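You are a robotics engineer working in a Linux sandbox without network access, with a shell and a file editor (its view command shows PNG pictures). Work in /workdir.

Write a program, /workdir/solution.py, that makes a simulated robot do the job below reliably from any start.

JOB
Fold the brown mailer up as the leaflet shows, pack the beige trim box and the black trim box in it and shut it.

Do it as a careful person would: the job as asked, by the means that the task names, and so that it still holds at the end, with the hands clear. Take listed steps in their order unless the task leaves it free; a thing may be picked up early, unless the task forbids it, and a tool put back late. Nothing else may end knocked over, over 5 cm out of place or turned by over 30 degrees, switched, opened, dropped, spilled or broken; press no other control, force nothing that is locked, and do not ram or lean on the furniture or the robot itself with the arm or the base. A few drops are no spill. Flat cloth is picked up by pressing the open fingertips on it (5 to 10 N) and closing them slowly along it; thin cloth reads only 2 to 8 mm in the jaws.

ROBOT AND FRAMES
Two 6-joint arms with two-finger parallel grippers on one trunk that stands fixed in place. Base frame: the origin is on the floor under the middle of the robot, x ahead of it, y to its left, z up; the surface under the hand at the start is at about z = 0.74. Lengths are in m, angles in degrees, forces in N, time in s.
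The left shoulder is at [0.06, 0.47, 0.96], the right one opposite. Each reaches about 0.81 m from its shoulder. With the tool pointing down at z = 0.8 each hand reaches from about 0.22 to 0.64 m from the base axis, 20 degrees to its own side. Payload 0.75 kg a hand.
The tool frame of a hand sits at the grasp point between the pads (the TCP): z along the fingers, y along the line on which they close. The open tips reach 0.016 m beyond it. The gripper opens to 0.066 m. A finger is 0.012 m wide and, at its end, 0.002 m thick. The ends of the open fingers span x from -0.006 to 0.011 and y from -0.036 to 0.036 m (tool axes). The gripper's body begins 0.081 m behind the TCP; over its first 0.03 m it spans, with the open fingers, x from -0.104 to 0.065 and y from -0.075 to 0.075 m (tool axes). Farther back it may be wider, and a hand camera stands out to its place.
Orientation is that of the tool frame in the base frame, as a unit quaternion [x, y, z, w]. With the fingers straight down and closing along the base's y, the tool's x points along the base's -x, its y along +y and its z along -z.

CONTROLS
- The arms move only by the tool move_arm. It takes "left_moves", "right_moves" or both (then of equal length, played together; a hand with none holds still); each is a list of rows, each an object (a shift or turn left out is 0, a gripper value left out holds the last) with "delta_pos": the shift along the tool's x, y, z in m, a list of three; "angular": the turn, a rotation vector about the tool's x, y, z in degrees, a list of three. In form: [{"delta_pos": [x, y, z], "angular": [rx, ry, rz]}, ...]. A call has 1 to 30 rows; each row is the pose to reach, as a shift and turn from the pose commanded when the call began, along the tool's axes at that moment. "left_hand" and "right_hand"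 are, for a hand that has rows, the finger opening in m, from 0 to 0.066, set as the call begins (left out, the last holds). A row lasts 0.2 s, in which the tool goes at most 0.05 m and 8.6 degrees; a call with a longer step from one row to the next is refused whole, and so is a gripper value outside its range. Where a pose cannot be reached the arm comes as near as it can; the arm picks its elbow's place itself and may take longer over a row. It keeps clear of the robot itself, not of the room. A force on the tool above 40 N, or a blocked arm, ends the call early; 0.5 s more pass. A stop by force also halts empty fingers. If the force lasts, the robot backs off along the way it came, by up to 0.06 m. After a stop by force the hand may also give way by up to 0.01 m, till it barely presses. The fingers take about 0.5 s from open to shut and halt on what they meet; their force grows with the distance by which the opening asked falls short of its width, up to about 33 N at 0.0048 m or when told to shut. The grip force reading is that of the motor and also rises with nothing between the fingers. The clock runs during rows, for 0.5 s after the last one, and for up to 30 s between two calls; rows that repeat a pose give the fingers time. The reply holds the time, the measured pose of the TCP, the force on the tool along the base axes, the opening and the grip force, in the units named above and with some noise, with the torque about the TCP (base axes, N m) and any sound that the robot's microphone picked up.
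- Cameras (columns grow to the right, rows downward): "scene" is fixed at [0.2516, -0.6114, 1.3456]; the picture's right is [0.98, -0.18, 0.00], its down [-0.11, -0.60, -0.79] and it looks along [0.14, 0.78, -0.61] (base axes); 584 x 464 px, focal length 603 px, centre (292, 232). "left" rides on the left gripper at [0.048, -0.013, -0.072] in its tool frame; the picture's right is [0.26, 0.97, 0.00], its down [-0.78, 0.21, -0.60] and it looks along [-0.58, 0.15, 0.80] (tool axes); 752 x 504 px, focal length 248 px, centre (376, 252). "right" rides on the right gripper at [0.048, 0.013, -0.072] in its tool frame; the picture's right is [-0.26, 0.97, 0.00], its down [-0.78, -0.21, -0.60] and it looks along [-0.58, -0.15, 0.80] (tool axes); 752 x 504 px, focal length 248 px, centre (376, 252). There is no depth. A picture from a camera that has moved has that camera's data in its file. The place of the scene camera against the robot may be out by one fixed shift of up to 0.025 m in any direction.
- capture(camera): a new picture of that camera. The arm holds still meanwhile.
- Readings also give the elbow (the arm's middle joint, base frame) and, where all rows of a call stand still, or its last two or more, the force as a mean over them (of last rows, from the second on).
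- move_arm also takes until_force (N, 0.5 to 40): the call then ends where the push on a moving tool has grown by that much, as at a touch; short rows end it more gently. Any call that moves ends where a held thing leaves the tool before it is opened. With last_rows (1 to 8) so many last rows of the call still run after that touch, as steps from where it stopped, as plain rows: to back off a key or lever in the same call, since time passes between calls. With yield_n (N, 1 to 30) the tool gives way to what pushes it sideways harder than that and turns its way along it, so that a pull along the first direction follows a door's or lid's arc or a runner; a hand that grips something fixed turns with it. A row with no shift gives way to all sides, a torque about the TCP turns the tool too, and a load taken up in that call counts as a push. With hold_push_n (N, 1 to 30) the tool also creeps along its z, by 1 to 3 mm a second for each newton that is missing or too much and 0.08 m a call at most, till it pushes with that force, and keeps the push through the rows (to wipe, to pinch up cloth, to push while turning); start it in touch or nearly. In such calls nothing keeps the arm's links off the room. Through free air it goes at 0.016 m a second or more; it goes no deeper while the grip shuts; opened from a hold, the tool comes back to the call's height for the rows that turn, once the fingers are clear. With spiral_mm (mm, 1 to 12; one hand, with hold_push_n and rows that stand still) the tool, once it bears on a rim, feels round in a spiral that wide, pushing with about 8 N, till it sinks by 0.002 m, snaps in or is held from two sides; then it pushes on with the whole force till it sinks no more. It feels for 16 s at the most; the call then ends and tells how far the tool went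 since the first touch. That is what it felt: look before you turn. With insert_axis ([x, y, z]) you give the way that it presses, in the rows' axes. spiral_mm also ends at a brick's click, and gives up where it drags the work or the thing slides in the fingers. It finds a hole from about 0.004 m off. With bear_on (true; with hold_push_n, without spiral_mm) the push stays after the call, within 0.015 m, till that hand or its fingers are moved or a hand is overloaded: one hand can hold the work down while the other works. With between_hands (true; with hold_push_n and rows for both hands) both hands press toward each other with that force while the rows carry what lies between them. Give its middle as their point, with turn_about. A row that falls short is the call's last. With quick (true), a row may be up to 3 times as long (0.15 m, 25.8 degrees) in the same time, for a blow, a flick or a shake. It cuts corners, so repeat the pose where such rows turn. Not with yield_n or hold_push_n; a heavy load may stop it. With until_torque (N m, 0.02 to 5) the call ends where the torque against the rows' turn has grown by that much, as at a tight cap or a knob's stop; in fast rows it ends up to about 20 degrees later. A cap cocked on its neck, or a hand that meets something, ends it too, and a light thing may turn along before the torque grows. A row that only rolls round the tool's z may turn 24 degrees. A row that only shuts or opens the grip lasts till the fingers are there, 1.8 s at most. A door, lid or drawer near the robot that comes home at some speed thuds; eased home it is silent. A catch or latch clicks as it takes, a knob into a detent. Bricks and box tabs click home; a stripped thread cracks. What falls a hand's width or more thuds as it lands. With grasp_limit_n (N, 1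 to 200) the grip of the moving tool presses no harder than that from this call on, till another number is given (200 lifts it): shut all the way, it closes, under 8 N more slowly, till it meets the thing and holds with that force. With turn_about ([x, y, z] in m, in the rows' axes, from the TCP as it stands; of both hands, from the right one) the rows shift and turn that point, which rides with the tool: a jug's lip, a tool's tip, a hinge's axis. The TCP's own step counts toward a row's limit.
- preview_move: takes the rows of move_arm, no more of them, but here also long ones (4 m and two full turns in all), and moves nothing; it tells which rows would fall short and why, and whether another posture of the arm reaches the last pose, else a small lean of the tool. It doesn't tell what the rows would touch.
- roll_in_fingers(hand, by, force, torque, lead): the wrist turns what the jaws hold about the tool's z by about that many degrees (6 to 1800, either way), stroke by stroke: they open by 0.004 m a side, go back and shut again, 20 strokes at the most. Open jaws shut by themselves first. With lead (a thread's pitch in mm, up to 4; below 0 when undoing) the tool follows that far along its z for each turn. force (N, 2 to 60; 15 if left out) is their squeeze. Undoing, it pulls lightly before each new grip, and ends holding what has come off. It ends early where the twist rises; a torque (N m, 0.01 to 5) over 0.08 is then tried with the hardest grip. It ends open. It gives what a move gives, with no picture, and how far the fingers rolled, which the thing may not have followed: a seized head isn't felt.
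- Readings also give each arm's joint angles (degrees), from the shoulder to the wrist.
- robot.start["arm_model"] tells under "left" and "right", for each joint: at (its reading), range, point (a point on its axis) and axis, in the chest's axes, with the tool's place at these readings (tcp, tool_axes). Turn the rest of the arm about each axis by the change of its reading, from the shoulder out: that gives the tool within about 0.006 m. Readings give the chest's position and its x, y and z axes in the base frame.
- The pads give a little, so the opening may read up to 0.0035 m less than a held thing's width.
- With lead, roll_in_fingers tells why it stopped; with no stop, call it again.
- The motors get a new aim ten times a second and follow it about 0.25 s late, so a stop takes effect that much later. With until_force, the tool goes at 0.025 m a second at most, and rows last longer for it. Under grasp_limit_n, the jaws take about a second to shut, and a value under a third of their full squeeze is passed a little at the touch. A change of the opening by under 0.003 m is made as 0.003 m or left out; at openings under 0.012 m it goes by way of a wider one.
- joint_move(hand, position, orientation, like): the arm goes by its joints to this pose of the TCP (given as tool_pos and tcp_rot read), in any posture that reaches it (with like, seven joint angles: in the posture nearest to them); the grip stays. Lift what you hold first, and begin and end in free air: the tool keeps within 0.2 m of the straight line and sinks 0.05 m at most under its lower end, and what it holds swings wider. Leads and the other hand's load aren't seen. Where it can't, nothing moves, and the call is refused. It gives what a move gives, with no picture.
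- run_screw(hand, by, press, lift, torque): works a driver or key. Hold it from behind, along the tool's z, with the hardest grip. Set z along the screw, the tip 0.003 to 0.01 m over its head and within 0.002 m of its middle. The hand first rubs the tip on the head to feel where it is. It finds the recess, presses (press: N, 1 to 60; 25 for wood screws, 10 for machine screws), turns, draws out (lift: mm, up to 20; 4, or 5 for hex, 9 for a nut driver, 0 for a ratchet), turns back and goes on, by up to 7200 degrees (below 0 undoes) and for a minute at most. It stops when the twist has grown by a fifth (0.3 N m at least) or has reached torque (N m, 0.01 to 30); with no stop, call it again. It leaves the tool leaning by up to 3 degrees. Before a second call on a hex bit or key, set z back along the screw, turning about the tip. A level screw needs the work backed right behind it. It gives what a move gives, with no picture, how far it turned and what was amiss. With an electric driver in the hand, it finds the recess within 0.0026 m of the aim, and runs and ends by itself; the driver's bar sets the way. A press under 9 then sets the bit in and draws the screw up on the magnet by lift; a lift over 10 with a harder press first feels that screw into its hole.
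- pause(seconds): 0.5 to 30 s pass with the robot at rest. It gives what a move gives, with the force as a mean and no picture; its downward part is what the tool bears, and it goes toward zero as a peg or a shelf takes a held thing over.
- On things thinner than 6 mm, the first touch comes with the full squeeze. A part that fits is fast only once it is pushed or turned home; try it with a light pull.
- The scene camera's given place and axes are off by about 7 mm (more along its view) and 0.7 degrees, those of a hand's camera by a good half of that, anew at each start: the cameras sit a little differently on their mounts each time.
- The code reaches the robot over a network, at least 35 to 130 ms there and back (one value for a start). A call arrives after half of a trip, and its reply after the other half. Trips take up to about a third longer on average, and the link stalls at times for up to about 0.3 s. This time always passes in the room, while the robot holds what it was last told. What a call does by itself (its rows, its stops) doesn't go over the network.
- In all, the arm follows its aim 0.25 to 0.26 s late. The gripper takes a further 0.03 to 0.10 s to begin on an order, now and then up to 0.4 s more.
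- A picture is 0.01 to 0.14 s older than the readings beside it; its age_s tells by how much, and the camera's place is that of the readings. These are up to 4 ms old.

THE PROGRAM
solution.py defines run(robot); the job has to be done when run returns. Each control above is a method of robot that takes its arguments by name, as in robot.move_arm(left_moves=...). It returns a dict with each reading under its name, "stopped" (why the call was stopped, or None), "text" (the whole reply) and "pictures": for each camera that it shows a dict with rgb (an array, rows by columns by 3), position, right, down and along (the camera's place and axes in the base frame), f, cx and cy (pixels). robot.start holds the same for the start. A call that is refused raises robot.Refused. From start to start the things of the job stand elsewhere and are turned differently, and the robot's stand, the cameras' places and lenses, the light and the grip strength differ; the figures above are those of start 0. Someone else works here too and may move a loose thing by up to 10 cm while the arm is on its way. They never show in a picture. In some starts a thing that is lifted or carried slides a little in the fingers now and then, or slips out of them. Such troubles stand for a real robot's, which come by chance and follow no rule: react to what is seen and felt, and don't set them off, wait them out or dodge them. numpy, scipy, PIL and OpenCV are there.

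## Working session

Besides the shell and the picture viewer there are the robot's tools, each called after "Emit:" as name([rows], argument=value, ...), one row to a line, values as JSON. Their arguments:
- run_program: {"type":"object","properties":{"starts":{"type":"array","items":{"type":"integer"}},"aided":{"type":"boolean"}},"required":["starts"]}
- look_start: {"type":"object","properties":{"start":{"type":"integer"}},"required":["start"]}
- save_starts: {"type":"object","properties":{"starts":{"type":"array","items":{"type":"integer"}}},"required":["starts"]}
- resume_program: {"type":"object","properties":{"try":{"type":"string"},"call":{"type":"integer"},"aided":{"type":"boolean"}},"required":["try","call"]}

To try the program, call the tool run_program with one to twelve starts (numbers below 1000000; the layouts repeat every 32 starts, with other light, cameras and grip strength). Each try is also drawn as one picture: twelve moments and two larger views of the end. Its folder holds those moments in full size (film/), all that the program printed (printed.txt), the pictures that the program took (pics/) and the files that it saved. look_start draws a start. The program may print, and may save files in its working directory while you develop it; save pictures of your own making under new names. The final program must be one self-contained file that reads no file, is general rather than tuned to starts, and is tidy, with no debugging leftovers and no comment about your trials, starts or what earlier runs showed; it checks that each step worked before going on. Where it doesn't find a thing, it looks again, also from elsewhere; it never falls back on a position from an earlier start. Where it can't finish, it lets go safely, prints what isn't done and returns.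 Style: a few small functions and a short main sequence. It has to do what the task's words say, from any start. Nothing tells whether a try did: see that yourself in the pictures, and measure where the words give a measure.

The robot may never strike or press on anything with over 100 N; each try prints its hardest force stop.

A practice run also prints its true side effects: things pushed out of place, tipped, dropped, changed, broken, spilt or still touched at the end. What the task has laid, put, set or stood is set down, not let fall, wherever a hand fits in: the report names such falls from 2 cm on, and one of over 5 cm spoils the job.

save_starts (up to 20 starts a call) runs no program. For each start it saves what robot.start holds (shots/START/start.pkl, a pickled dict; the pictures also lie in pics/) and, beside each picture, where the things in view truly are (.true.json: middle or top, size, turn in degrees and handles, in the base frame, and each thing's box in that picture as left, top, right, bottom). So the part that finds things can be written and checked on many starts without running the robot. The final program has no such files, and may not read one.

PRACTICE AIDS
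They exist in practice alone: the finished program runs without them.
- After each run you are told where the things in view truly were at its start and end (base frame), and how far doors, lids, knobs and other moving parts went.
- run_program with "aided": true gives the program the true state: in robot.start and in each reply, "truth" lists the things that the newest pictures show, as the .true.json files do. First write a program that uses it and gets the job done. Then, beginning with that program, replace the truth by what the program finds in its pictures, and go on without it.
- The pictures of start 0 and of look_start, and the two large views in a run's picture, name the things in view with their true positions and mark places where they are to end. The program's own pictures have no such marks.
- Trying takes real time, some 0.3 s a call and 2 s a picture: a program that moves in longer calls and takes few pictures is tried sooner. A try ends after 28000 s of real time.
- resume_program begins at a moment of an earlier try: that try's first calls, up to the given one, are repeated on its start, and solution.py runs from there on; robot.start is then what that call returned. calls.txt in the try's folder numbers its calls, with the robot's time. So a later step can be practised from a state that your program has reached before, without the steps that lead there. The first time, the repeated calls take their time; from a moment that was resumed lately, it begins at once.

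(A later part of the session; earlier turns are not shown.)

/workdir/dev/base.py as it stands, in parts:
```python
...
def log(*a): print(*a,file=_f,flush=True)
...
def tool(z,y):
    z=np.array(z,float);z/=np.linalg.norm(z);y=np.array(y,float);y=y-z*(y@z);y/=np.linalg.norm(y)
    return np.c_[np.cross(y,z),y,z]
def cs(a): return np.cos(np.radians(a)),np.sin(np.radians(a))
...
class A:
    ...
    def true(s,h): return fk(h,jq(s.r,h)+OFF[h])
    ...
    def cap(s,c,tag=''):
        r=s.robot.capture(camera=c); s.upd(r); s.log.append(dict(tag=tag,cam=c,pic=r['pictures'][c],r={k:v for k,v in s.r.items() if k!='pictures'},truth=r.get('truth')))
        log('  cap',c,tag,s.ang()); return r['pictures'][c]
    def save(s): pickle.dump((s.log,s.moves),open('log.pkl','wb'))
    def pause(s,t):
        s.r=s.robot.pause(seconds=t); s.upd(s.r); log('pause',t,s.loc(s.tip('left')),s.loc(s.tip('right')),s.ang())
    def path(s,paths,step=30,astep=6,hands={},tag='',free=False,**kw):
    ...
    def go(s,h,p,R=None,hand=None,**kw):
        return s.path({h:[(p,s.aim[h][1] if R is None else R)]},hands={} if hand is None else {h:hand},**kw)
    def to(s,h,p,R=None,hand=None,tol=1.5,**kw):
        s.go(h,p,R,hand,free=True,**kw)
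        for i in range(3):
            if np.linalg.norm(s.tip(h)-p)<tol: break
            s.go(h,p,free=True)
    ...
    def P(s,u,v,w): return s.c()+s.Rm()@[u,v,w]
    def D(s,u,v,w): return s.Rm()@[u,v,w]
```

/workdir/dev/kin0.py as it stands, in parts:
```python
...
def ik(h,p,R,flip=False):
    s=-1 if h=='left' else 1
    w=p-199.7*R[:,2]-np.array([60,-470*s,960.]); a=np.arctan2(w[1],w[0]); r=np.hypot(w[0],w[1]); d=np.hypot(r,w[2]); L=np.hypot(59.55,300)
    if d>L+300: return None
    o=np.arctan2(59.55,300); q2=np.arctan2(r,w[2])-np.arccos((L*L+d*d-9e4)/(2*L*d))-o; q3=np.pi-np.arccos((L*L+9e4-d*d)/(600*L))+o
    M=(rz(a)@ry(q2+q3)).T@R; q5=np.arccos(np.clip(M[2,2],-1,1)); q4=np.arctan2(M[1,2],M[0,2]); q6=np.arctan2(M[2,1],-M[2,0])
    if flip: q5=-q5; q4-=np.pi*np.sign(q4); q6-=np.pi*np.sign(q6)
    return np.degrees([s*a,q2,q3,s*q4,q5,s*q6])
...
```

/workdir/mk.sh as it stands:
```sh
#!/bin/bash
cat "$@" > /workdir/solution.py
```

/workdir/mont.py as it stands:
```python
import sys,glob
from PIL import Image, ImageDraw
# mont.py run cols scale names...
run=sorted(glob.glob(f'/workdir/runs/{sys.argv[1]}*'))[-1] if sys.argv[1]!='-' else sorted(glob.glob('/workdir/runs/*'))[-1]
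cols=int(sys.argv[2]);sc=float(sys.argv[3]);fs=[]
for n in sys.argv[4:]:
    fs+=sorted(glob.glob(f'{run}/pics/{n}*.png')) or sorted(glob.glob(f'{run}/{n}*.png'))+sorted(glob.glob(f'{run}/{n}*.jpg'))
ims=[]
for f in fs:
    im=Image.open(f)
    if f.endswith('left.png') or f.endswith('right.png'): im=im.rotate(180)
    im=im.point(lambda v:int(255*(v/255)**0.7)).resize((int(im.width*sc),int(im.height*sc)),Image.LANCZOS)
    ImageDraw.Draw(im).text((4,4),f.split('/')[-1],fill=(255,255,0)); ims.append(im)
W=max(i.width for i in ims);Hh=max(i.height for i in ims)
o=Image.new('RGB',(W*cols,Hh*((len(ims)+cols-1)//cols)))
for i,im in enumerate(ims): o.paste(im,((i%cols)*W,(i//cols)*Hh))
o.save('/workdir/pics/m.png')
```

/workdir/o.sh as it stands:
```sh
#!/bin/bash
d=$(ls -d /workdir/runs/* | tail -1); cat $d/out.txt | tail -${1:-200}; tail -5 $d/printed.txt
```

View /workdir/start0/pics/000_scene.png

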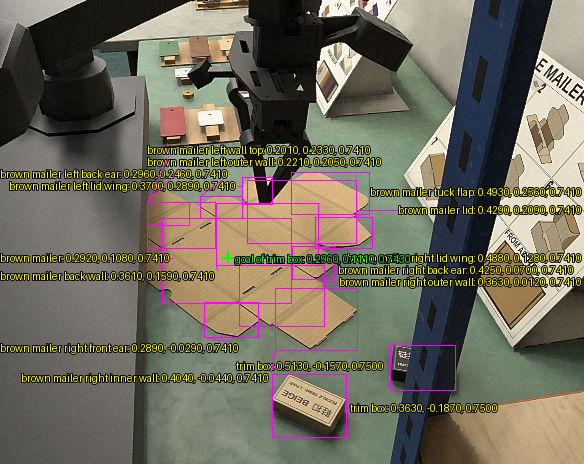

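```bash
cd /workdir; ls pics runs/013_start18 runs/013_start18/pics runs/013_start18/film; cat runs/013_start18/out.txt; cat runs/013_start18/calls.txt | cut -c1-100; python3 -c "
import json;d=json.load(open('shots/18/pics/000_scene.true.json'));
for t in (d if isinstance(d,list) else d.get('things',d)): print(t)"
```

```text
pics:
avg.png
f004_0.png
f004_1.png
f004_10.png
f004_11.png
f004_12.png
f004_13.png
f004_14.png
f004_15.png
f004_16.png
f004_17.png
f004_2.png
f004_3.png
f004_4.png
f004_5.png
f004_6.png
f004_7.png
f004_8.png
f004_9.png
f005_0.png
f005_1.png
f005_2.png
f005_3.png
f005_4.png
f005_5.png
f005_6.png
lay0.png
lay1.png
m.png
m2.png
r5.png
r6.png
r9.png

runs/013_start18:
calls.txt
film
film.png
log.pkl
out.txt
pics
printed.txt
solution.py

runs/013_start18/film:
00_0s.png
01_11s.png
02_23s.png
03_34s.png
04_47s.png
05_59s.png
06_81s.png
07_96s.png
08_110s.png
09_126s.png
10_174s.png
11_174s.png

runs/013_start18/pics:
000_left.json
000_left.png
000_right.json
000_right.png
000_scene.json
000_scene.png
020_scene.json
020_scene.png
028_right.json
028_right.png
036_right.json
036_right.png
062_right.json
062_right.png
081_right.json
081_right.png
086_scene.json
086_scene.png
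 l [-69.6  33.9 101.1] err [ 0.4 -1.1  1.1] F [0. 0. 3.] q5 52  M=350,3,741 -99 t0
 r [  48.2 -122.    95.4] err [ 3.2  4.  -4.6] F [ 7. -0.  1.] q5 34  M=350,3,741 -99 t0
 l [-0.8 36.4 39.6] err [-0.8  1.4 -0.4] F [-6. -8.  3.] q5 49  M=350,3,741 -99 t0
 l [-0.7 35.9 39.9] err [-0.7  0.9 -0.1] F [-8. -9.  2.] q5 49  M=350,3,741 -99 t0
 l [-0.  36.9 12.6] err [-0.   1.9  0.6] F [-1.  0.  2.] q5 46  M=350,3,741 -99 t0
 l [-1.4 32.7  9.9] err [-1.4 -2.3 -2.1] F [-5. -5.  3.] q5 46  M=350,3,741 -99 t0
 l [-0.1 33.2  9.9] err [-0.1 -1.8 -2.1] F [-2. -4. -0.] q5 46  M=350,3,741 -99 t0
 l [ 1.6 34.4 11. ] err [ 1.6 -0.6 -1. ] F [-0. -1. -2.] q5 46  M=350,3,741 -99 t0
 l [ 4.  36.9  4.1] err [5.  2.1 9.1] F [-7. -9.  6.] q5 44  M=350,2,741 -99 t0
 l [-13.4  78.4   4.6] err [ 7.7 -3.7  6.6] F [ -6. -15.   4.] q5 62  M=405,6,741 -100 t0
 l [-15.7  78.9  17. ] err [-2.3  0.5 -7.5] F [ 1.  1. -4.] q5 64  M=405,6,741 -100 t0
 l [-67.8  33.4  10.6] err [ 2.2 -1.6 -1.4] F [ 6. 12. -5.] q5 50  M=405,6,741 -100 t0
 l [-68.4  33.6  10.9] err [ 1.6 -1.4 -1.1] F [ 6. 10. -4.] q5 50  M=405,6,741 -100 t0
 l [-69.9  32.8  10.6] err [ 0.1 -2.2 -1.4] F [ 3.  5. -5.] q5 50  M=405,6,741 -100 t0
 l [-70.2  35.1  12.6] err [-0.2  0.1  0.6] F [ 3.  6. -5.] q5 50  M=405,6,741 -100 t0
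 l [-67.3  37.4   4. ] err [ 3.3  4.6 11. ] F [-3. -7.  8.] q5 48  M=407,5,742 -100 t0
  cap scene   M=407,5,741 -100 t0
 r [  43.3 -123.5   41.8] err [-1.7  2.5  1.8] F [ 8. -2.  1.] q5 27  M=407,5,741 -100 t0
 r [  43.5 -124.9   40.7] err [-0.6  1.3  0.7] F [-1. -0.  2.] q5 27  M=407,4,741 -100 t0
 r [  45.2 -126.3   37.9] err [ 1.1 -0.2 -2.1] F [-3.  0. -1.] q5 27  M=407,4,741 -100 t0
 r [  45.6 -125.6   38.7] err [ 1.6  0.6 -1.3] F [ 4. -0. -1.] q5 27  M=407,4,741 -100 t0
 r [  45.7 -125.3   13. ] err [0.7 0.7 1. ] F [-1.  1.  3.] q5 23  M=407,4,741 -100 t0
 r [  48.9 -126.5   -0.6] err [ 3.9 -0.5  0.4] F [10. -2.  9.] q5 21  M=407,4,741 -100 t0
  cap right   M=407,4,741 -100 t0
 r [  48.1 -126.1   -0.1] err [ 3.1 -0.1  0.9] F [ 9. -1.  8.] q5 21  M=407,4,741 -100 t0
 r [  42.3 -122.1    0.4] err [-2.7 -3.1  1.4] F [ 7. -2.  2.] q5 21  M=407,4,741 -100 t0
 r [  42.6 -116.4   -0.4] err [-2.6 -6.4  0.6] F [ 7. -4.  3.] q5 21  M=408,4,741 -100 t0
 r [  41.2 -116.7    1.9] err [-1.1 -4.  -3. ] F [-2. -1. -5.] q5 22  M=409,3,741 -99 t0
 r [  45.5 -113.5    6.6] err [ 0.5 -3.4 -3.3] F [-8.  2. -6.] q5 22  M=409,3,741 -99 t0
 r [  46.  -110.7   15.9] err [ 1.  -3.2 -3.6] F [-4.  1. -4.] q5 24  M=409,3,741 -99 t0
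  cap right   M=409,3,741 -99 t0
 r [  45.9 -110.    17.6] err [ 0.9 -1.  -3. ] F [-6.  3. -4.] q5 24  M=409,3,741 -99 t0
 r [  45.2 -108.4   18.7] err [ 0.2 -3.5 -0.9] F [ 6. -2.  1.] q5 24  M=409,3,741 -99 t0
to 30 r [  44.2 -108.    19.3] err [-0.8 -3.  -0.3] F [ 4. -1.  2.] q5 24  M=409,3,741 -99 t0
back 0 r [  47.1 -110.8    1.8] err [-2.2  3.4 13.4] F [14. -3. 24.] q5 20  M=411,5,742 -100 t0
pause 3 [-67.8  37.6   3.9] [  40.7 -110.9    2.3]  M=411,5,742 -100 t0
to 45 r [ 45.8 -98.8  28.9] err [ 0.8 -3.8 -3.7] F [ 0. -1. -5.] q5 26  M=411,5,741 -100 t0
back 0 r [  40.7 -110.4    2.5] err [-4.3  2.9 14.1] F [ 9. -2. 20.] q5 20  M=411,5,742 -100 t0
pause 3 [-67.7  38.    4. ] [  36.3 -111.3    1.9]  M=411,5,742 -100 t0
to 60 r [ 45.8 -86.1  38.3] err [ 0.8 -4.  -4.2] F [-0. -1. -6.] q5 28  M=411,5,741 -100 t0
back 0 r [  41.5 -109.8    2.5] err [-3.5  3.5 14.1] F [12. -2. 22.] q5 20  M=411,5,742 -100 t0
pause 3 [-68.4  37.6   4. ] [  41.7 -110.7    1.8]  M=412,5,742 -100 t0
to 75 r [ 45.2 -71.6  45.8] err [ 0.2 -4.5 -2.9] F [ 3. -1. -2.] q5 29  M=412,5,741 -100 t0
back 10 r [  43.  -111.3    2.6] err [-2.   1.   3.4] F [ 3. -1.  7.] q5 22  M=412,5,741 -100 t0
pause 3 [-68.4  37.2   3.9] [  43.  -111.2    2.1]  M=412,5,741 -100 t0
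to 90 r [ 43.4 -59.   50.7] err [-1.6 -5.   0.3] F [ 8. -3.  1.] q5 30  M=412,5,741 -100 t0
back 25 r [  44.9 -107.1   14.6] err [-0.1  0.3 -0.2] F [0. 1. 3.] q5 24  M=412,5,741 -100 t0
pause 3 [-68.2  37.2   4. ] [  44.9 -108.    14.2]  M=412,5,741 -100 t0
  cap right   M=412,5,741 -100 t0
to 105 r [ 44.2 -46.3  48.7] err [-0.8 -5.3 -0. ] F [ 8. -4.  2.] q5 30  M=412,5,741 -100 t0
back 40 r [ 44.5 -97.9  28.6] err [-0.5  0.7  0.1] F [-2.  0.  4.] q5 25  M=412,5,741 -100 t0
pause 3 [-68.4  37.2   3.9] [ 44.5 -99.   28.2]  M=412,5,741 -100 t0
to 120 r [ 43.9 -33.7  44.4] err [-1.1 -4.9  0.7] F [ 8. -4.  2.] q5 30  M=412,5,741 -100 t0
back 55 r [ 44.8 -87.2  37. ] err [-0.2 -0.5 -2.5] F [-6.  2. -1.] q5 27  M=412,5,741 -100 t0
pause 3 [-68.4  37.2   3.9] [ 45.6 -87.3  36.5]  M=412,5,741 -100 t0
to 135 r [ 42.  -23.3  36.5] err [-3.  -5.   0.9] F [ 7. -4.  3.] q5 29  M=412,5,741 -100 t0
back 70 r [ 45.9 -73.4  43.5] err [ 0.9 -1.2 -3.5] F [-9.  5. -4.] q5 29  M=412,5,741 -100 t0
pause 3 [-68.4  37.2   3.9] [ 45.6 -73.1  44.5]  M=412,5,741 -100 t0
to 150 r [ 43.  -14.3  26.3] err [-2.  -3.9  1.1] F [ 8. -4.  2.] q5 29  M=412,5,741 -100 t0
back 85 r [ 45.2 -59.9  46.3] err [ 0.2 -1.5 -3.9] F [-10.   4.  -4.] q5 29  M=412,5,741 -100 t0
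pause 3 [-68.4  37.2   3.9] [ 45.1 -60.9  46.7]  M=412,5,741 -100 t0
  cap right   M=412,5,741 -100 t0
pause 10 [-68.4  37.2   3.9] [ 45.  -60.6  48.9]  M=412,5,741 -100 t0
pause 30 [-68.4  37.2   3.9] [ 44.1 -61.3  51.2]  M=412,5,741 -100 t0
  cap scene   M=412,5,741 -100 t0
1 4.2 s move_arm
2 5.8 s move_arm
3 6.9 s move_arm
4 8.1 s move_arm
5 9.2 s move_arm
6 10.2 s move_arm
7 11.2 s move_arm
8 13.1 s move_arm
9 15.9 s move_arm
10 16.7 s move_arm
11 18.2 s move_arm
12 19.2 s move_arm
13 20.2 s move_arm
14 21.3 s move_arm
15 23.3 s move_arm
16 23.4 s capture
17 24.9 s move_arm
18 25.9 s move_arm
19 26.9 s move_arm
20 28.0 s move_arm
21 29.0 s move_arm
22 30.6 s move_arm
23 30.8 s capture
24 31.6 s move_arm
25 32.9 s move_arm
26 34.3 s move_arm
27 35.5 s move_arm
28 36.8 s move_arm
29 38.2 s move_arm
30 38.3 s capture
31 39.2 s move_arm
32 40.2 s move_arm
33 41.0 s move_arm
34 43.1 s move_arm
35 46.7 s pause
36 49.4 s move_arm
37 52.0 s move_arm
38 55.6 s pause
39 58.9 s move_arm
40 62.1 s move_arm
41 65.7 s pause
42 69.8 s move_arm
43 73.3 s move_arm
44 76.9 s pause
45 81.0 s move_arm
46 84.4 s move_arm
47 88.0 s pause
48 88.1 s capture
49 92.3 s move_arm
50 95.7 s move_arm
51 99.3 s pause
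52 103.4 s move_arm
53 106.8 s move_arm
54 110.5 s pause
55 114.5 s move_arm
56 117.9 s move_arm
57 121.5 s pause
58 125.6 s move_arm
59 129.0 s move_arm
60 132.7 s pause
61 132.8 s capture
62 143.4 s pause
63 174.0 s pause
64 174.2 s capture
{'name': 'brown mailer', 'centre': [0.35, 0.003, 0.741], 'size': [0.176, 0.108, 0.003], 'yaw': -99.0, 'tilt': 0, 'foot_top_z': [0.74, 0.743], 'box': [290, 262, 368, 351]}
{'name': 'trim box', 'centre': [0.355, -0.294, 0.75], 'size': [0.076, 0.042, 0.02], 'yaw': -82.0, 'tilt': 0, 'foot_top_z': [0.74, 0.76], 'box': [324, 181, 346, 209]}
{'name': 'brown mailer inside', 'top': [0.354, 0.003, 0.743], 'size': [0.132, 0.081], 'yaw': -99.0}
{'name': 'trim box', 'centre': [0.471, -0.305, 0.75], 'size': [0.076, 0.042, 0.02], 'yaw': 148.0, 'tilt': 0, 'foot_top_z': [0.74, 0.76], 'box': [266, 174, 303, 203]}
{'name': 'brown mailer front wall', 'centre': [0.265, 0.017, 0.741], 'moves': 'turns', 'axis': [0.15, 0.99, 0.0], 'pivot': [0.296, 0.012, 0.741], 'now': 0.0, 'shut_open': [90.0, 0.0], 'box': [352, 274, 400, 358]}
{'name': 'brown mailer back wall', 'centre': [0.434, -0.01, 0.741], 'moves': 'turns', 'axis': [-0.15, -0.99, 0.0], 'pivot': [0.403, -0.005, 0.741], 'now': -0.0, 'shut_open': [90.0, 0.0], 'box': [255, 257, 313, 335]}
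{'name': 'brown mailer left outer wall', 'centre': [0.368, 0.122, 0.741], 'moves': 'turns', 'axis': [0.99, -0.15, 0.0], 'pivot': [0.363, 0.091, 0.741], 'now': -0.0, 'shut_open': [90.0, 0.0], 'box': [279, 336, 352, 385]}
{'name': 'brown mailer right outer wall', 'centre': [0.331, -0.115, 0.741], 'moves': 'turns', 'axis': [-0.99, 0.15, 0.0], 'pivot': [0.336, -0.084, 0.741], 'now': -0.0, 'shut_open': [90.0, 0.0], 'box': [313, 240, 373, 273]}
{'name': 'brown mailer left front ear', 'centre': [0.283, 0.124, 0.741], 'handles': [[0.29, 0.141, 0.741]], 'moves': 'turns', 'axis': [0.99, -0.15, 0.0], 'pivot': [0.277, 0.101, 0.741], 'now': -0.0, 'shut_open': [90.0, 0.0], 'box': [350, 349, 388, 382]}
{'name': 'brown mailer left back ear', 'centre': [0.449, 0.098, 0.741], 'handles': [[0.448, 0.116, 0.741]], 'moves': 'turns', 'axis': [0.99, -0.15, 0.0], 'pivot': [0.448, 0.074, 0.741], 'now': 0.0, 'shut_open': [90.0, 0.0], 'box': [253, 327, 289, 359]}
{'name': 'brown mailer right front ear', 'centre': [0.25, -0.091, 0.741], 'handles': [[0.251, -0.11, 0.741]], 'moves': 'turns', 'axis': [-0.99, 0.15, 0.0], 'pivot': [0.251, -0.067, 0.741], 'now': -0.0, 'shut_open': [90.0, 0.0], 'box': [369, 257, 399, 281]}
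{'name': 'brown mailer right back ear', 'centre': [0.416, -0.117, 0.741], 'handles': [[0.409, -0.134, 0.741]], 'moves': 'turns', 'axis': [-0.99, 0.15, 0.0], 'pivot': [0.422, -0.094, 0.741], 'now': 0.0, 'shut_open': [90.0, 0.0], 'box': [283, 242, 316, 263]}
{'name': 'brown mailer left wall top', 'centre': [0.373, 0.156, 0.741], 'moves': 'turns', 'axis': [0.99, -0.15, 0.0], 'pivot': [0.373, 0.153, 0.741], 'now': 0.0, 'shut_open': [90.0, 0.0], 'box': [281, 368, 344, 387]}
{'name': 'brown mailer right wall top', 'centre': [0.326, -0.15, 0.741], 'moves': 'turns', 'axis': [-0.99, 0.15, 0.0], 'pivot': [0.326, -0.146, 0.741], 'now': 0.0, 'shut_open': [90.0, 0.0], 'box': [322, 238, 371, 250]}
{'name': 'brown mailer lid', 'centre': [0.517, -0.023, 0.741], 'moves': 'turns', 'axis': [-0.15, -0.99, 0.0], 'pivot': [0.465, -0.015, 0.741], 'now': -0.0, 'shut_open': [90.0, 0.0], 'box': [201, 250, 281, 323]}
{'name': 'brown mailer left inner wall', 'centre': [0.379, 0.19, 0.741], 'handles': [[0.382, 0.213, 0.741]], 'moves': 'turns', 'axis': [0.99, -0.15, 0.0], 'pivot': [0.374, 0.16, 0.741], 'now': 0.0, 'shut_open': [90.0, 0.0], 'box': [272, 372, 343, 424]}
```

```bash
cd /workdir; python3 mont.py 013 3 0.8 028 036 020 086 062 081
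```

```text
(no output)
```

View /workdir/pics/m.png

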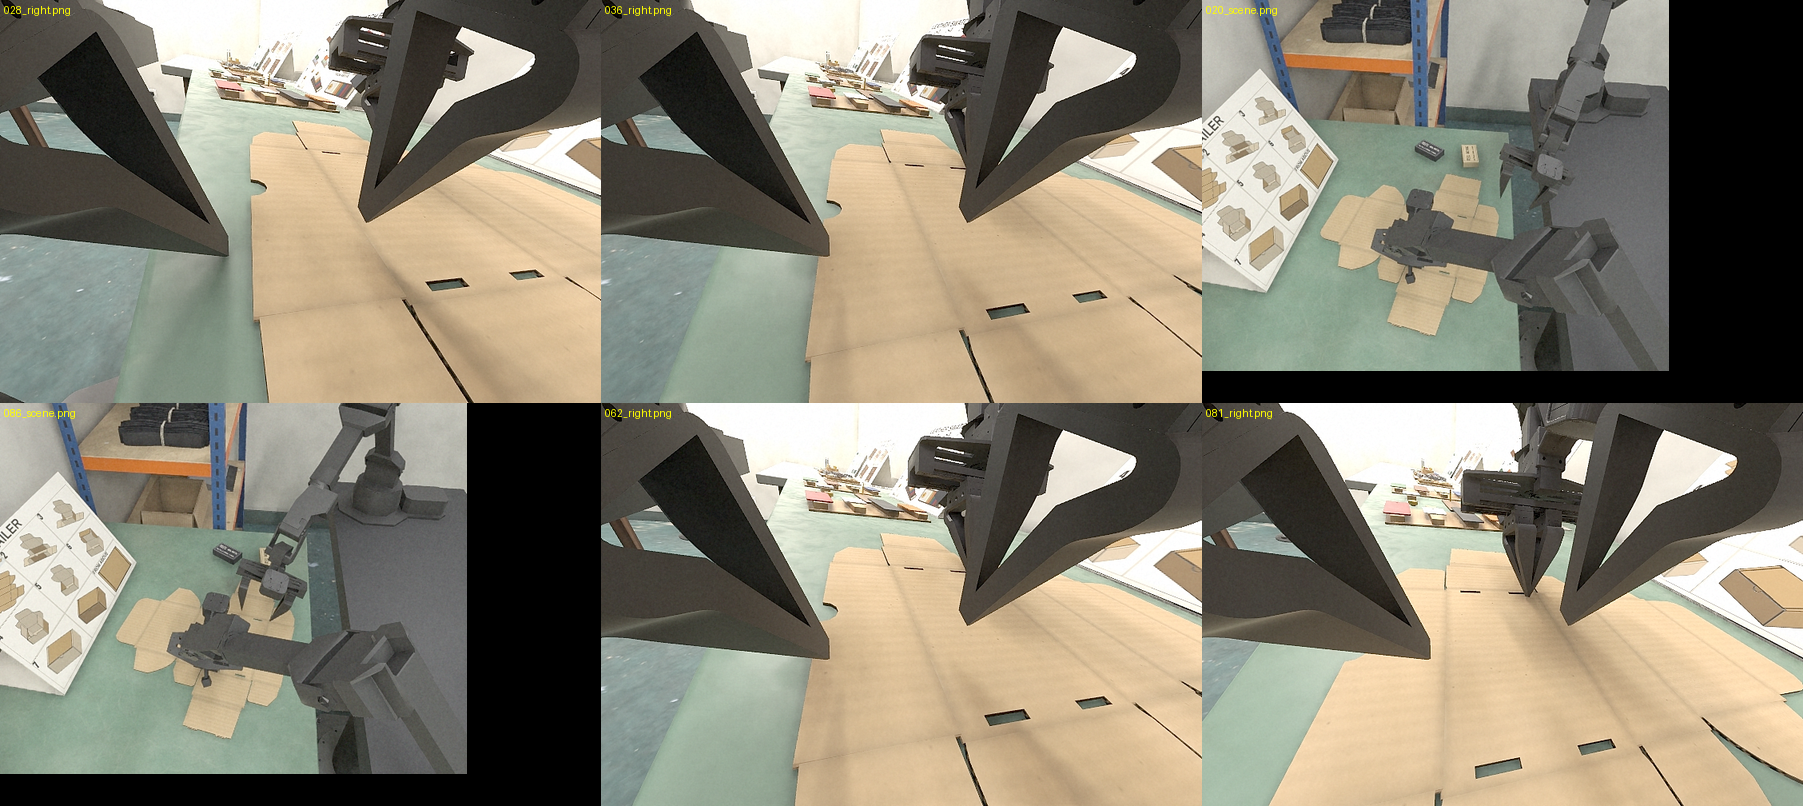

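```bash
cd /workdir; cat > dev/e5.py <<'E'
def run(robot):
    a=A(robot); P,D=a.P,a.D
    RL=tool(D(0.3,0.0,-1),D(0,1,0))
    c,s=cs(25); RR=tool(D(-s,0,-c),D(c,0,-s)); sg=1
    q=ik('right',P(143,80,20),RR); log(q)
    if abs(q[5])>150: RR=tool(D(-s,0,-c),D(-c,0,s)); sg=-1; log(ik('right',P(143,80,20),RR))
    a.off['right']=np.array([2.5,33*sg,16])
    a.path({'left':[(P(-60,20,100),RL)],'right':[(P(143,80,100),RR)]},hands={'left':0.0,'right':66},free=True)
    a.to('left',P(-60,20,40));a.to('left',P(-60,20,12)); a.go('left',P(-60,20,-7),step=3)
    a.to('right',P(143,80,40));a.to('right',P(143,80,12)); a.go('right',P(143,80,-1),step=3)
    for u in (133,124): a.go('right',P(u,80,-1),step=3)
    a.cap('right')
    def at(th,r): return P(85+r*cs(th)[0],80,r*cs(th)[1])
    for an in (5,10,20,30): a.go('right',at(an,40),step=3)
    a.cap('right')
    a.go('right',P(112,80,18),step=3)
    last=35
    for top in (45,60,75,90,105,120,135,150):
        a.path({'right':[(at(t,36),RR) for t in np.arange(last,top+1,5)]},tag=f'to {top}')
        last=max(15,top-70)
        a.path({'right':[(at(t,36),RR) for t in np.arange(top,last-1,-5)]},tag=f'back {last}'); a.pause(3)
        if top in (90,150): a.cap('right')
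    a.pause(10);a.pause(30)
    a.cap('scene')
    a.save()
E
./mk.sh dev/kin0.py dev/base.py dev/e5.py
```

```text
(no output)
```

Emit:
run_program(starts=[18], aided=true)

```text
start 18: the program ran to its end; ended at 147 s after 45 calls; force stops 0; side effects: ml box is still touched; picture: runs/014_start18/film.png
truly, at the start (base frame, m): brown mailer middle [0.35, 0.003, 0.741], turned -99.0 degrees; trim box middle [0.355, -0.294, 0.75], turned -82.0 degrees; brown mailer inside top [0.354, 0.003, 0.743], turned -99.0 degrees; trim box middle [0.471, -0.305, 0.75], turned 148.0 degrees; brown mailer front wall middle [0.265, 0.017, 0.741], turned to 0.0 degrees (shut 90.0, open 0.0); brown mailer back wall middle [0.434, -0.01, 0.741], turned to -0.0 degrees (shut 90.0, open 0.0); brown mailer left outer wall middle [0.368, 0.122, 0.741], turned to -0.0 degrees (shut 90.0, open 0.0); brown mailer right outer wall middle [0.331, -0.115, 0.741], turned to -0.0 degrees (shut 90.0, open 0.0); brown mailer left front ear middle [0.283, 0.124, 0.741], turned to -0.0 degrees (shut 90.0, open 0.0); brown mailer left back ear middle [0.449, 0.098, 0.741], turned to 0.0 degrees (shut 90.0, open 0.0); brown mailer right front ear middle [0.25, -0.091, 0.741], turned to -0.0 degrees (shut 90.0, open 0.0); brown mailer right back ear middle [0.416, -0.117, 0.741], turned to 0.0 degrees (shut 90.0, open 0.0); brown mailer left wall top middle [0.373, 0.156, 0.741], turned to 0.0 degrees (shut 90.0, open 0.0); brown mailer right wall top middle [0.326, -0.15, 0.741], turned to 0.0 degrees (shut 90.0, open 0.0); brown mailer lid middle [0.517, -0.023, 0.741], turned to -0.0 degrees (shut 90.0, open 0.0); brown mailer left inner wall middle [0.379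, 0.19, 0.741], turned to 0.0 degrees (shut 90.0, open 0.0)
truly, at the end (base frame, m): brown mailer middle [0.359, -0.002, 0.741], turned -95.0 degrees; trim box middle [0.355, -0.294, 0.75], turned -82.0 degrees; brown mailer inside top [0.363, -0.003, 0.743], turned -95.0 degrees; trim box middle [0.471, -0.305, 0.75], turned 148.0 degrees; brown mailer left outer wall middle [0.37, 0.117, 0.742], turned to 0.0 degrees (shut 90.0, open 0.0); brown mailer right back ear middle [0.434, -0.118, 0.742], turned to 0.0 degrees (shut 90.0, open 0.0); brown mailer left back ear middle [0.452, 0.099, 0.742], turned to 0.0 degrees (shut 90.0, open 0.0); brown mailer back wall middle [0.445, -0.01, 0.741], turned to 0.0 degrees (shut 90.0, open 0.0); brown mailer left wall top middle [0.372, 0.152, 0.742], turned to -0.0 degrees (shut 90.0, open 0.0); brown mailer right lid wing middle [0.52, -0.117, 0.742], turned to 0.0 degrees (shut 90.0, open 0.0); brown mailer left front ear middle [0.285, 0.113, 0.742], turned to 0.0 degrees (shut 90.0, open 0.0); brown mailer right outer wall middle [0.349, -0.122, 0.742], turned to -0.0 degrees (shut 90.0, open 0.0); brown mailer front wall middle [0.274, 0.005, 0.742], turned to 0.0 degrees (shut 90.0, open 0.0); brown mailer lid middle [0.528, -0.017, 0.741], turned to -0.0 degrees (shut 90.0, open 0.0); brown mailer left inner wall middle [0.375, 0.186, 0.742], turned to -0.0 degrees (shut 90.0, open 0.0); brown mailer right wall top middle [0.346, -0.157, 0.742], turned to 0.0 degrees (shut 90.0, open 0.0)
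truly, parts that move: brown mailer front wall turns from 90 (shut) to 0 (open) degrees: 0 at the start, 0 to 0 on the way, 0 at the end; brown mailer back wall turns from 90 (shut) to 0 (open) degrees: -0 at the start, -0 to -0 on the way, 0 at the end; brown mailer left outer wall turns from 90 (shut) to 0 (open) degrees: -0 at the start, -0 to -0 on the way, 0 at the end; brown mailer right outer wall turns from 90 (shut) to 0 (open) degrees: -0 at the start, -0 to -0 on the way, -0 at the end; brown mailer left front ear turns from 90 (shut) to 0 (open) degrees: -0 at the start, -0 to -0 on the way, 0 at the end; brown mailer left back ear turns from 90 (shut) to 0 (open) degrees: 0 at the start, 0 to 0 on the way, 0 at the end; brown mailer right front ear turns from 90 (shut) to 0 (open) degrees: -0 at the start, -0 to -0 on the way, -0 at the end; brown mailer right back ear turns from 90 (shut) to 0 (open) degrees: 0 at the start, 0 to 10.6 on the way, 0 at the end
```

```bash
cd /workdir; ./o.sh | cut -c1-170
```

```text
[  35.28   34.49  106.34   41.36   27.26 -170.95]
[ 35.28  34.49 106.34  41.36  27.26   9.05]
 l [-58.4  18.4 101.3] err [ 1.6 -1.6  1.3] F [0. 0. 4.] q5 56  M=350,3,741 -99 t0
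 r [145.5  80.8  97. ] err [ 2.5  0.8 -3. ] F [ 5. -4.  1.] q5 38  M=350,3,741 -99 t0
 l [-59.8  21.2  40. ] err [ 0.2  1.2 -0. ] F [2. 1. 4.] q5 48  M=350,3,741 -99 t0
 l [-60.1  20.2  10.9] err [-0.1  0.2 -1.1] F [ 0. -1.  3.] q5 45  M=350,3,741 -99 t0
 l [-60.1  20.1   3.2] err [ 1.7  1.5 10.2] F [ -7. -10.  16.] q5 43  M=351,1,741 -99 t0
 r [142.5  80.   39.6] err [-0.5 -0.  -0.4] F [-1.  0.  3.] q5 30  M=351,1,741 -99 t0
 r [142.5  80.4  13.1] err [-0.5  0.4  1.1] F [-2.  1.  4.] q5 27  M=351,1,741 -99 t0
 r [143.6  79.   -0.4] err [ 0.6 -1.   0.6] F [ 3. -3.  8.] q5 25  M=351,1,741 -99 t0
 r [136.8  81.8  -0.1] err [4.6 2.9 0.9] F [ 7. -4.  4.] q5 26  M=352,0,741 -99 t0
 r [136.   82.1  -0.6] err [10.4  6.2  0.4] F [13. -6.  8.] q5 26  M=354,0,741 -98 t0
  cap right   M=354,0,741 -98 t0
 r [135.7  81.6   2.1] err [10.4  4.9 -1.4] F [ 9. -3.  2.] q5 27 rbe=2.4 M=355,-1,741 -97 t0
 r [136.6  81.    4.8] err [10.7  4.2 -2.2] F [ 9. -4. -1.] q5 28 rbe=5.2 M=356,-1,741 -96 t0
 r [136.8  80.7   9.1] err [12.7  4.9 -4.6] F [ 8. -2. -3.] q5 29 rbe=10.6 M=358,-1,741 -95 t0
 r [121.6  79.1  18.7] err [ 1.9  0.1 -1.3] F [ 3. -2. -2.] q5 31  M=359,-1,741 -95 t0
  cap right   M=359,-1,741 -95 t0
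 r [113.6  81.1  18.6] err [1.6 1.1 0.6] F [ 6. -5.  2.] q5 31  M=359,-1,741 -95 t0
to 45 r [113.9  80.9  21.1] err [ 3.4  0.9 -4.4] F [-0.  0. -4.] q5 32  M=359,-1,741 -95 t0
back 15 r [118.2  79.5  10. ] err [-1.5 -0.5  0.6] F [-1.  1.  3.] q5 30  M=359,-1,741 -95 t0
pause 3 [-59.   20.    3.6] [119.3  79.8   8.7]  M=359,-1,741 -95 t0
to 60 r [105.6  79.2  27.5] err [ 2.6 -0.8 -3.7] F [ 2. -2. -2.] q5 33  M=359,-1,741 -95 t0
back 15 r [118.9  80.    9.1] err [-0.9 -0.  -0.2] F [-1.  1.  2.] q5 30  M=359,-1,741 -95 t0
pause 3 [-60.   19.9   3.6] [119.   80.    8.7]  M=359,-2,741 -95 t0
to 75 r [96.7 80.5 33.9] err [ 2.4  0.5 -0.9] F [ 7. -6.  2.] q5 34  M=359,-2,741 -95 t0
back 15 r [120.3  79.5  10.2] err [ 0.6 -0.5  0.9] F [-1.  0.  3.] q5 30  M=359,-2,741 -95 t0
pause 3 [-58.7  20.1   4.2] [120.7  78.9   8.9]  M=359,-2,741 -95 t0
to 90 r [87.4 81.  35.8] err [ 2.4  1.  -0.2] F [ 7. -6.  1.] q5 35  M=359,-2,741 -95 t0
back 20 r [117.4  79.8  12.5] err [-1.4 -0.2  0.2] F [-1.  1.  4.] q5 30  M=359,-2,741 -95 t0
pause 3 [-58.7  20.1   4.2] [118.8  79.4  11.6]  M=359,-2,741 -95 t0
  cap right   M=359,-2,741 -95 t0
to 105 r [77.3 79.5 34.6] err [ 1.6 -0.5 -0.2] F [ 7. -5.  2.] q5 35  M=359,-2,741 -95 t0
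back 35 r [114.   77.7  17.5] err [-0.5 -2.3 -3.2] F [-3.  4. -2.] q5 31  M=359,-2,741 -95 t0
pause 3 [-59.   19.8   3.3] [114.5  77.2  17. ]  M=359,-2,741 -95 t0
to 120 r [69.5 80.7 30.9] err [ 2.5  0.7 -0.2] F [ 7. -6.  2.] q5 35  M=359,-2,741 -95 t0
back 50 r [108.8  79.   23.9] err [ 0.7 -1.  -3.7] F [-5.  6. -4.] q5 32  M=359,-2,741 -95 t0
pause 3 [-59.   19.8   3.3] [109.3  79.4  24.2]  M=359,-2,741 -95 t0
to 135 r [62.9 80.2 24.3] err [ 3.3  0.2 -1.1] F [ 7. -6.  3.] q5 35  M=359,-2,741 -95 t0
back 65 r [100.1  78.1  28.7] err [-0.1 -1.9 -3.9] F [-7.  7. -4.] q5 33  M=359,-2,741 -95 t0
pause 3 [-59.   19.8   3.3] [100.3  77.8  29.1]  M=359,-2,741 -95 t0
to 150 r [54.3 83.6 18.7] err [0.4 3.6 0.7] F [ 4. -4.  2.] q5 35  M=359,-2,741 -95 t0
back 80 r [91.6 78.5 30.6] err [ 0.4 -1.5 -4.8] F [-8.  7. -5.] q5 34  M=359,-2,741 -95 t0
pause 3 [-58.8  20.2   3.3] [91.9 78.3 31.1]  M=359,-2,741 -95 t0
  cap right   M=359,-2,741 -95 t0
pause 10 [-58.8  20.2   3.3] [92.7 78.4 31.9]  M=359,-2,741 -95 t0
pause 30 [-58.3  20.7   3.8] [92.1 79.3 35.1]  M=359,-2,741 -95 t0
  cap scene   M=359,-2,741 -95 t0
```

```bash
cd /workdir; cat > dev/e5.py <<'E'
def run(robot):
    a=A(robot); P,D=a.P,a.D
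    RL=tool(D(0.3,0.0,-1),D(0,1,0))
    c,s=cs(10); RR=tool(D(-s,0,-c),D(-c,0,s)); sg=-1
    a.off['right']=np.array([2.5,33*sg,16])
    a.path({'left':[(P(-60,80,100),RL)],'right':[(P(143,80,100),RR)]},hands={'left':0.0,'right':66},free=True)
    a.to('left',P(-60,45,40));a.to('left',P(-60,45,12)); a.go('left',P(-60,45,-9),step=3)
    a.to('right',P(140,80,40));a.to('right',P(140,80,12)); a.go('right',P(140,80,-1),step=3)
    def at(th,r): return P(85+r*cs(th)[0],80,r*cs(th)[1])
    a.path({'right':[(at(t,r),RR) for t,r in ((0,45),(0,38),(15,38),(30,38),(45,40),(60,42))]})
    a.cap('right')
    a.path({'right':[(at(60,60),RR),(at(30,62),RR),(at(3,60),RR)]});a.pause(3)
    a.go('right',at(5,38),step=5)
    last=10
    for top in (60,75,90,105,120,135,150):
        a.path({'right':[(at(t,36),RR) for t in np.arange(last,top+1,5)]},tag=f'to {top}')
        last=max(15,top-70)
        a.path({'right':[(at(t,36),RR) for t in np.arange(top,last-1,-5)]},tag=f'back {last}')
        if top in (90,150): a.cap('right'); a.pause(3)
    a.pause(30)
    a.cap('scene')
    a.save()
E
./mk.sh dev/kin0.py dev/base.py dev/e5.py
```

```text
(no output)
```

Emit:
run_program(starts=[18], aided=true)

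```text
start 18: the program ran to its end; ended at 114 s after 35 calls; force stops 0; side effects: ml box is still touched; ml box right back ear is still touched; picture: runs/015_start18/film.png
truly, at the start (base frame, m): brown mailer middle [0.35, 0.003, 0.741], turned -99.0 degrees; trim box middle [0.355, -0.294, 0.75], turned -82.0 degrees; brown mailer inside top [0.354, 0.003, 0.743], turned -99.0 degrees; trim box middle [0.471, -0.305, 0.75], turned 148.0 degrees; brown mailer front wall middle [0.265, 0.017, 0.741], turned to 0.0 degrees (shut 90.0, open 0.0); brown mailer back wall middle [0.434, -0.01, 0.741], turned to -0.0 degrees (shut 90.0, open 0.0); brown mailer left outer wall middle [0.368, 0.122, 0.741], turned to -0.0 degrees (shut 90.0, open 0.0); brown mailer right outer wall middle [0.331, -0.115, 0.741], turned to -0.0 degrees (shut 90.0, open 0.0); brown mailer left front ear middle [0.283, 0.124, 0.741], turned to -0.0 degrees (shut 90.0, open 0.0); brown mailer left back ear middle [0.449, 0.098, 0.741], turned to 0.0 degrees (shut 90.0, open 0.0); brown mailer right front ear middle [0.25, -0.091, 0.741], turned to -0.0 degrees (shut 90.0, open 0.0); brown mailer right back ear middle [0.416, -0.117, 0.741], turned to 0.0 degrees (shut 90.0, open 0.0); brown mailer left wall top middle [0.373, 0.156, 0.741], turned to 0.0 degrees (shut 90.0, open 0.0); brown mailer right wall top middle [0.326, -0.15, 0.741], turned to 0.0 degrees (shut 90.0, open 0.0); brown mailer lid middle [0.517, -0.023, 0.741], turned to -0.0 degrees (shut 90.0, open 0.0); brown mailer left inner wall middle [0.379, 0.19, 0.741], turned to 0.0 degrees (shut 90.0, open 0.0)
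truly, at the end (base frame, m): brown mailer middle [0.359, -0.006, 0.741], turned -96.0 degrees; trim box middle [0.355, -0.294, 0.75], turned -82.0 degrees; brown mailer inside top [0.363, -0.007, 0.743], turned -96.0 degrees; trim box middle [0.471, -0.305, 0.75], turned 148.0 degrees; brown mailer right back ear middle [0.434, -0.102, 0.765], turned to 83.5 degrees (shut 90.0, open 0.0); brown mailer left back ear middle [0.454, 0.093, 0.742], turned to 0.0 degrees (shut 90.0, open 0.0); brown mailer left outer wall middle [0.372, 0.113, 0.742], turned to 0.0 degrees (shut 90.0, open 0.0); brown mailer back wall middle [0.445, -0.015, 0.741], turned to 0.0 degrees (shut 90.0, open 0.0); brown mailer left wall top middle [0.375, 0.148, 0.742], turned to -0.0 degrees (shut 90.0, open 0.0); brown mailer right lid wing middle [0.518, -0.123, 0.742], turned to 0.0 degrees (shut 90.0, open 0.0); brown mailer right outer wall middle [0.347, -0.126, 0.742], turned to -0.0 degrees (shut 90.0, open 0.0); brown mailer lid middle [0.528, -0.023, 0.741], turned to -0.0 degrees (shut 90.0, open 0.0); brown mailer left lid wing middle [0.538, 0.076, 0.742], turned to 0.0 degrees (shut 90.0, open 0.0); brown mailer left inner wall middle [0.379, 0.182, 0.742], turned to -0.0 degrees (shut 90.0, open 0.0); brown mailer right wall top middle [0.344, -0.16, 0.742], turned to 0.0 degrees (shut 90.0, open 0.0); brown mailer left front ear middle [0.287, 0.11, 0.742], turned to 0.0 degrees (shut 90.0, open 0.0)
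truly, parts that move: brown mailer front wall turns from 90 (shut) to 0 (open) degrees: 0 at the start, 0 to 0 on the way, 0 at the end; brown mailer back wall turns from 90 (shut) to 0 (open) degrees: -0 at the start, -0 to -0 on the way, 0 at the end; brown mailer left outer wall turns from 90 (shut) to 0 (open) degrees: -0 at the start, -0 to -0 on the way, 0 at the end; brown mailer right outer wall turns from 90 (shut) to 0 (open) degrees: -0 at the start, -0 to -0 on the way, -0 at the end; brown mailer left front ear turns from 90 (shut) to 0 (open) degrees: -0 at the start, -0 to -0 on the way, 0 at the end; brown mailer left back ear turns from 90 (shut) to 0 (open) degrees: 0 at the start, 0 to 0 on the way, 0 at the end; brown mailer right front ear turns from 90 (shut) to 0 (open) degrees: -0 at the start, -0 to -0 on the way, -0 at the end; brown mailer right back ear turns from 90 (shut) to 0 (open) degrees: 0 at the start, 0 to 154.6 on the way, 83.5 at the end
```

```bash
cd /workdir; ./o.sh | cut -c1-170 | tail -32
```

```text
 l [-59.3  46.1  39.8] err [ 0.7  1.1 -0.2] F [-4. -6.  2.] q5 52  M=350,3,741 -99 t0
 l [-57.9  45.8  14.2] err [2.1 0.8 2.2] F [-0.  2.  3.] q5 49  M=350,3,741 -99 t0
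 l [-59.  44.  12.] err [ 1. -1.  0.] F [2. 1. 2.] q5 49  M=350,3,741 -99 t0
 l [-58.9  44.2   3.6] err [ 4.6  2.8 12.6] F [-7. -8. 17.] q5 47  M=353,-1,742 -99 t0
 r [139.5  79.2  40.7] err [0.3 0.3 0.7] F [-1.  1.  2.] q5 44  M=354,-2,741 -99 t0
 r [140.8  79.5  12.8] err [ 0.8 -0.5  0.8] F [-1.  0.  4.] q5 40  M=354,-2,741 -99 t0
 r [142.   78.7  -1.2] err [ 2.  -1.3 -0.2] F [ 4. -4.  7.] q5 39  M=354,-2,741 -99 t0
 r [127.6  80.6  28.5] err [20.1 10.5 -7.9] F [10. -1.  0.] q5 47 rbe=36.0 M=358,-5,741 -96 t0
  cap right  rbe=36.5 M=358,-5,741 -96 t0
 r [144.3  78.8   3.2] err [-0.6 -1.2  0.1] F [-1.  0.  2.] q5 40 rbe=15.0 M=358,-5,741 -96 t0
pause 3 [-59.1  43.7   3.6] [145.   79.    1.6] rbe=15.0 M=358,-5,741 -96 t0
 r [131.5  84.5   1.2] err [ 8.7  4.5 -2.1] F [10. -6.  3.] q5 43 rbe=19.9 M=358,-5,742 -96 t0
to 60 r [109.   81.3  26.5] err [ 5.9  2.3 -4.6] F [ 8. -5.  1.] q5 48 rbe=60.3 M=359,-5,742 -96 t0
back 15 r [119.2  80.4   8.1] err [-0.5  0.4 -1.2] F [-1.  1.  3.] q5 44 rbe=41.7 M=359,-5,741 -96 t0
to 75 r [98.  82.5 31.8] err [ 3.7  2.5 -3. ] F [10. -6.  0.] q5 50 rbe=75.9 M=359,-5,742 -96 t0
back 15 r [119.9  79.1   6.4] err [ 0.1 -0.9 -3. ] F [-2.  1.  2.] q5 44 rbe=40.0 M=359,-5,741 -96 t0
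to 90 r [88.8 81.9 32.9] err [ 4.7  2.  -3.1] F [10. -6.  1.] q5 51 rbe=89.2 M=359,-6,741 -96 t0
back 20 r [118.1  80.2  10.7] err [-0.8  0.2 -1.7] F [-0. -0.  3.] q5 44 rbe=44.0 M=359,-6,741 -96 t0
  cap right  rbe=44.0 M=359,-6,741 -96 t0
pause 3 [-59.6  43.1   3.2] [118.3  80.    9.8] rbe=44.0 M=359,-6,741 -96 t0
to 105 r [80.2 83.5 32.2] err [ 4.6  3.5 -2.6] F [11. -7.  2.] q5 52 rbe=104.5 M=359,-6,741 -96 t0
back 35 r [114.3  78.7  15. ] err [-0.2 -1.3 -5.7] F [-8.  4. -3.] q5 46 rbe=52.4 M=359,-6,741 -96 t0
to 120 r [70.9 82.8 28.7] err [ 3.9  2.8 -2.5] F [11. -7.  2.] q5 53 rbe=121.5 M=359,-6,741 -96 t0
back 50 r [108.3  78.2  21.2] err [ 0.2 -1.8 -6.4] F [-8.  6. -4.] q5 47 rbe=62.3 M=359,-6,741 -96 t0
to 135 r [63.1 82.6 23.6] err [ 3.6  2.6 -1.8] F [11. -7.  2.] q5 54 rbe=137.7 M=359,-6,741 -96 t0
back 65 r [100.1  77.8  25.8] err [-0.1 -2.2 -6.9] F [-9.  7. -4.] q5 49 rbe=72.3 M=359,-6,741 -96 t0
to 150 r [56.7 83.1 16.1] err [ 2.9  3.1 -1.9] F [11. -7.  2.] q5 54 rbe=154.6 M=359,-6,741 -96 t0
back 80 r [92.1 78.6 27.7] err [ 0.9 -1.4 -7.7] F [-10.   7.  -3.] q5 50 rbe=83.1 M=359,-6,741 -96 t0
  cap right  rbe=82.7 M=359,-6,741 -96 t0
pause 3 [-59.1  44.    3.7] [92.6 78.3 27.7] rbe=82.5 M=359,-6,741 -96 t0
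pause 30 [-58.9  44.3   3.8] [92.4 79.7 31.8] rbe=83.5 M=359,-6,741 -96 t0
  cap scene  rbe=83.5 M=359,-6,741 -96 t0
```

```bash
cd /workdir; python3 - <<'E'
s=open('dev/e5.py').read()
i=s.index("    last=10")
s=s[:i]+'''    for top,dw in ((45,0),(60,0),(60,10),(90,0),(90,10),(90,30),(120,0),(150,0),(165,0),(165,20)):
        a.path({'right':[(at(t,36),RR) for t in np.arange(10,top+1,5)]},tag=f'to {top}')
        if dw: a.pause(dw)
        a.path({'right':[(at(t,36),RR) for t in np.arange(top,44,-15)]+[(P(140,80,10),RR)]},tag=f'back')
    a.pause(3); a.pause(30); a.pause(30)
    a.cap('scene')
    a.save()
'''
open('dev/e5.py','w').write(s)
E
./mk.sh dev/kin0.py dev/base.py dev/e5.py
```

```text
(no output)
```

Emit:
run_program(starts=[18], aided=true)

```text
start 18: the program ran to its end; ended at 230 s after 45 calls; force stops 0; side effects: ml box is still touched; picture: runs/016_start18/film.png
truly, at the start (base frame, m): brown mailer middle [0.35, 0.003, 0.741], turned -99.0 degrees; trim box middle [0.355, -0.294, 0.75], turned -82.0 degrees; brown mailer inside top [0.354, 0.003, 0.743], turned -99.0 degrees; trim box middle [0.471, -0.305, 0.75], turned 148.0 degrees; brown mailer front wall middle [0.265, 0.017, 0.741], turned to 0.0 degrees (shut 90.0, open 0.0); brown mailer back wall middle [0.434, -0.01, 0.741], turned to -0.0 degrees (shut 90.0, open 0.0); brown mailer left outer wall middle [0.368, 0.122, 0.741], turned to -0.0 degrees (shut 90.0, open 0.0); brown mailer right outer wall middle [0.331, -0.115, 0.741], turned to -0.0 degrees (shut 90.0, open 0.0); brown mailer left front ear middle [0.283, 0.124, 0.741], turned to -0.0 degrees (shut 90.0, open 0.0); brown mailer left back ear middle [0.449, 0.098, 0.741], turned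 to 0.0 degrees (shut 90.0, open 0.0); brown mailer right front ear middle [0.25, -0.091, 0.741], turned to -0.0 degrees (shut 90.0, open 0.0); brown mailer right back ear middle [0.416, -0.117, 0.741], turned to 0.0 degrees (shut 90.0, open 0.0); brown mailer left wall top middle [0.373, 0.156, 0.741], turned to 0.0 degrees (shut 90.0, open 0.0); brown mailer right wall top middle [0.326, -0.15, 0.741], turned to 0.0 degrees (shut 90.0, open 0.0); brown mailer lid middle [0.517, -0.023, 0.741], turned to -0.0 degrees (shut 90.0, open 0.0); brown mailer left inner wall middle [0.379, 0.19, 0.741], turned to 0.0 degrees (shut 90.0, open 0.0)
truly, at the end (base frame, m): brown mailer middle [0.361, -0.007, 0.741], turned -95.0 degrees; trim box middle [0.355, -0.294, 0.75], turned -82.0 degrees; brown mailer inside top [0.365, -0.007, 0.743], turned -95.0 degrees; trim box middle [0.471, -0.305, 0.75], turned 148.0 degrees; brown mailer right back ear middle [0.437, -0.096, 0.765], turned to 98.3 degrees (shut 90.0, open 0.0); brown mailer left back ear middle [0.455, 0.093, 0.742], turned to 0.0 degrees (shut 90.0, open 0.0); brown mailer left outer wall middle [0.372, 0.112, 0.741], turned to 0.0 degrees (shut 90.0, open 0.0); brown mailer back wall middle [0.446, -0.015, 0.741], turned to 0.0 degrees (shut 90.0, open 0.0); brown mailer right lid wing middle [0.52, -0.123, 0.742], turned to 0.0 degrees (shut 90.0, open 0.0); brown mailer right outer wall middle [0.349, -0.127, 0.742], turned to -0.0 degrees (shut 90.0, open 0.0); brown mailer left wall top middle [0.375, 0.147, 0.742], turned to -0.0 degrees (shut 90.0, open 0.0); brown mailer right wall top middle [0.346, -0.161, 0.742], turned to 0.0 degrees (shut 90.0, open 0.0); brown mailer right inner wall middle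 [0.343, -0.195, 0.742], turned to -0.0 degrees (shut 90.0, open 0.0); brown mailer left lid wing middle [0.539, 0.077, 0.742], turned to 0.0 degrees (shut 90.0, open 0.0); brown mailer left inner wall middle [0.379, 0.181, 0.742], turned to 0.0 degrees (shut 90.0, open 0.0); brown mailer left front ear middle [0.287, 0.109, 0.741], turned to 0.0 degrees (shut 90.0, open 0.0)
truly, parts that move: brown mailer front wall turns from 90 (shut) to 0 (open) degrees: 0 at the start, 0 to 0 on the way, -0 at the end; brown mailer back wall turns from 90 (shut) to 0 (open) degrees: -0 at the start, -0 to -0 on the way, 0 at the end; brown mailer left outer wall turns from 90 (shut) to 0 (open) degrees: -0 at the start, -0 to -0 on the way, 0 at the end; brown mailer right outer wall turns from 90 (shut) to 0 (open) degrees: -0 at the start, -0 to -0 on the way, -0 at the end; brown mailer left front ear turns from 90 (shut) to 0 (open) degrees: -0 at the start, -0 to -0 on the way, 0 at the end; brown mailer left back ear turns from 90 (shut) to 0 (open) degrees: 0 at the start, 0 to 0 on the way, 0 at the end; brown mailer right front ear turns from 90 (shut) to 0 (open) degrees: -0 at the start, -0 to -0 on the way, -0 at the end; brown mailer right back ear turns from 90 (shut) to 0 (open) degrees: 0 at the start, 0 to 171.3 on the way, 98.3 at the end
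```

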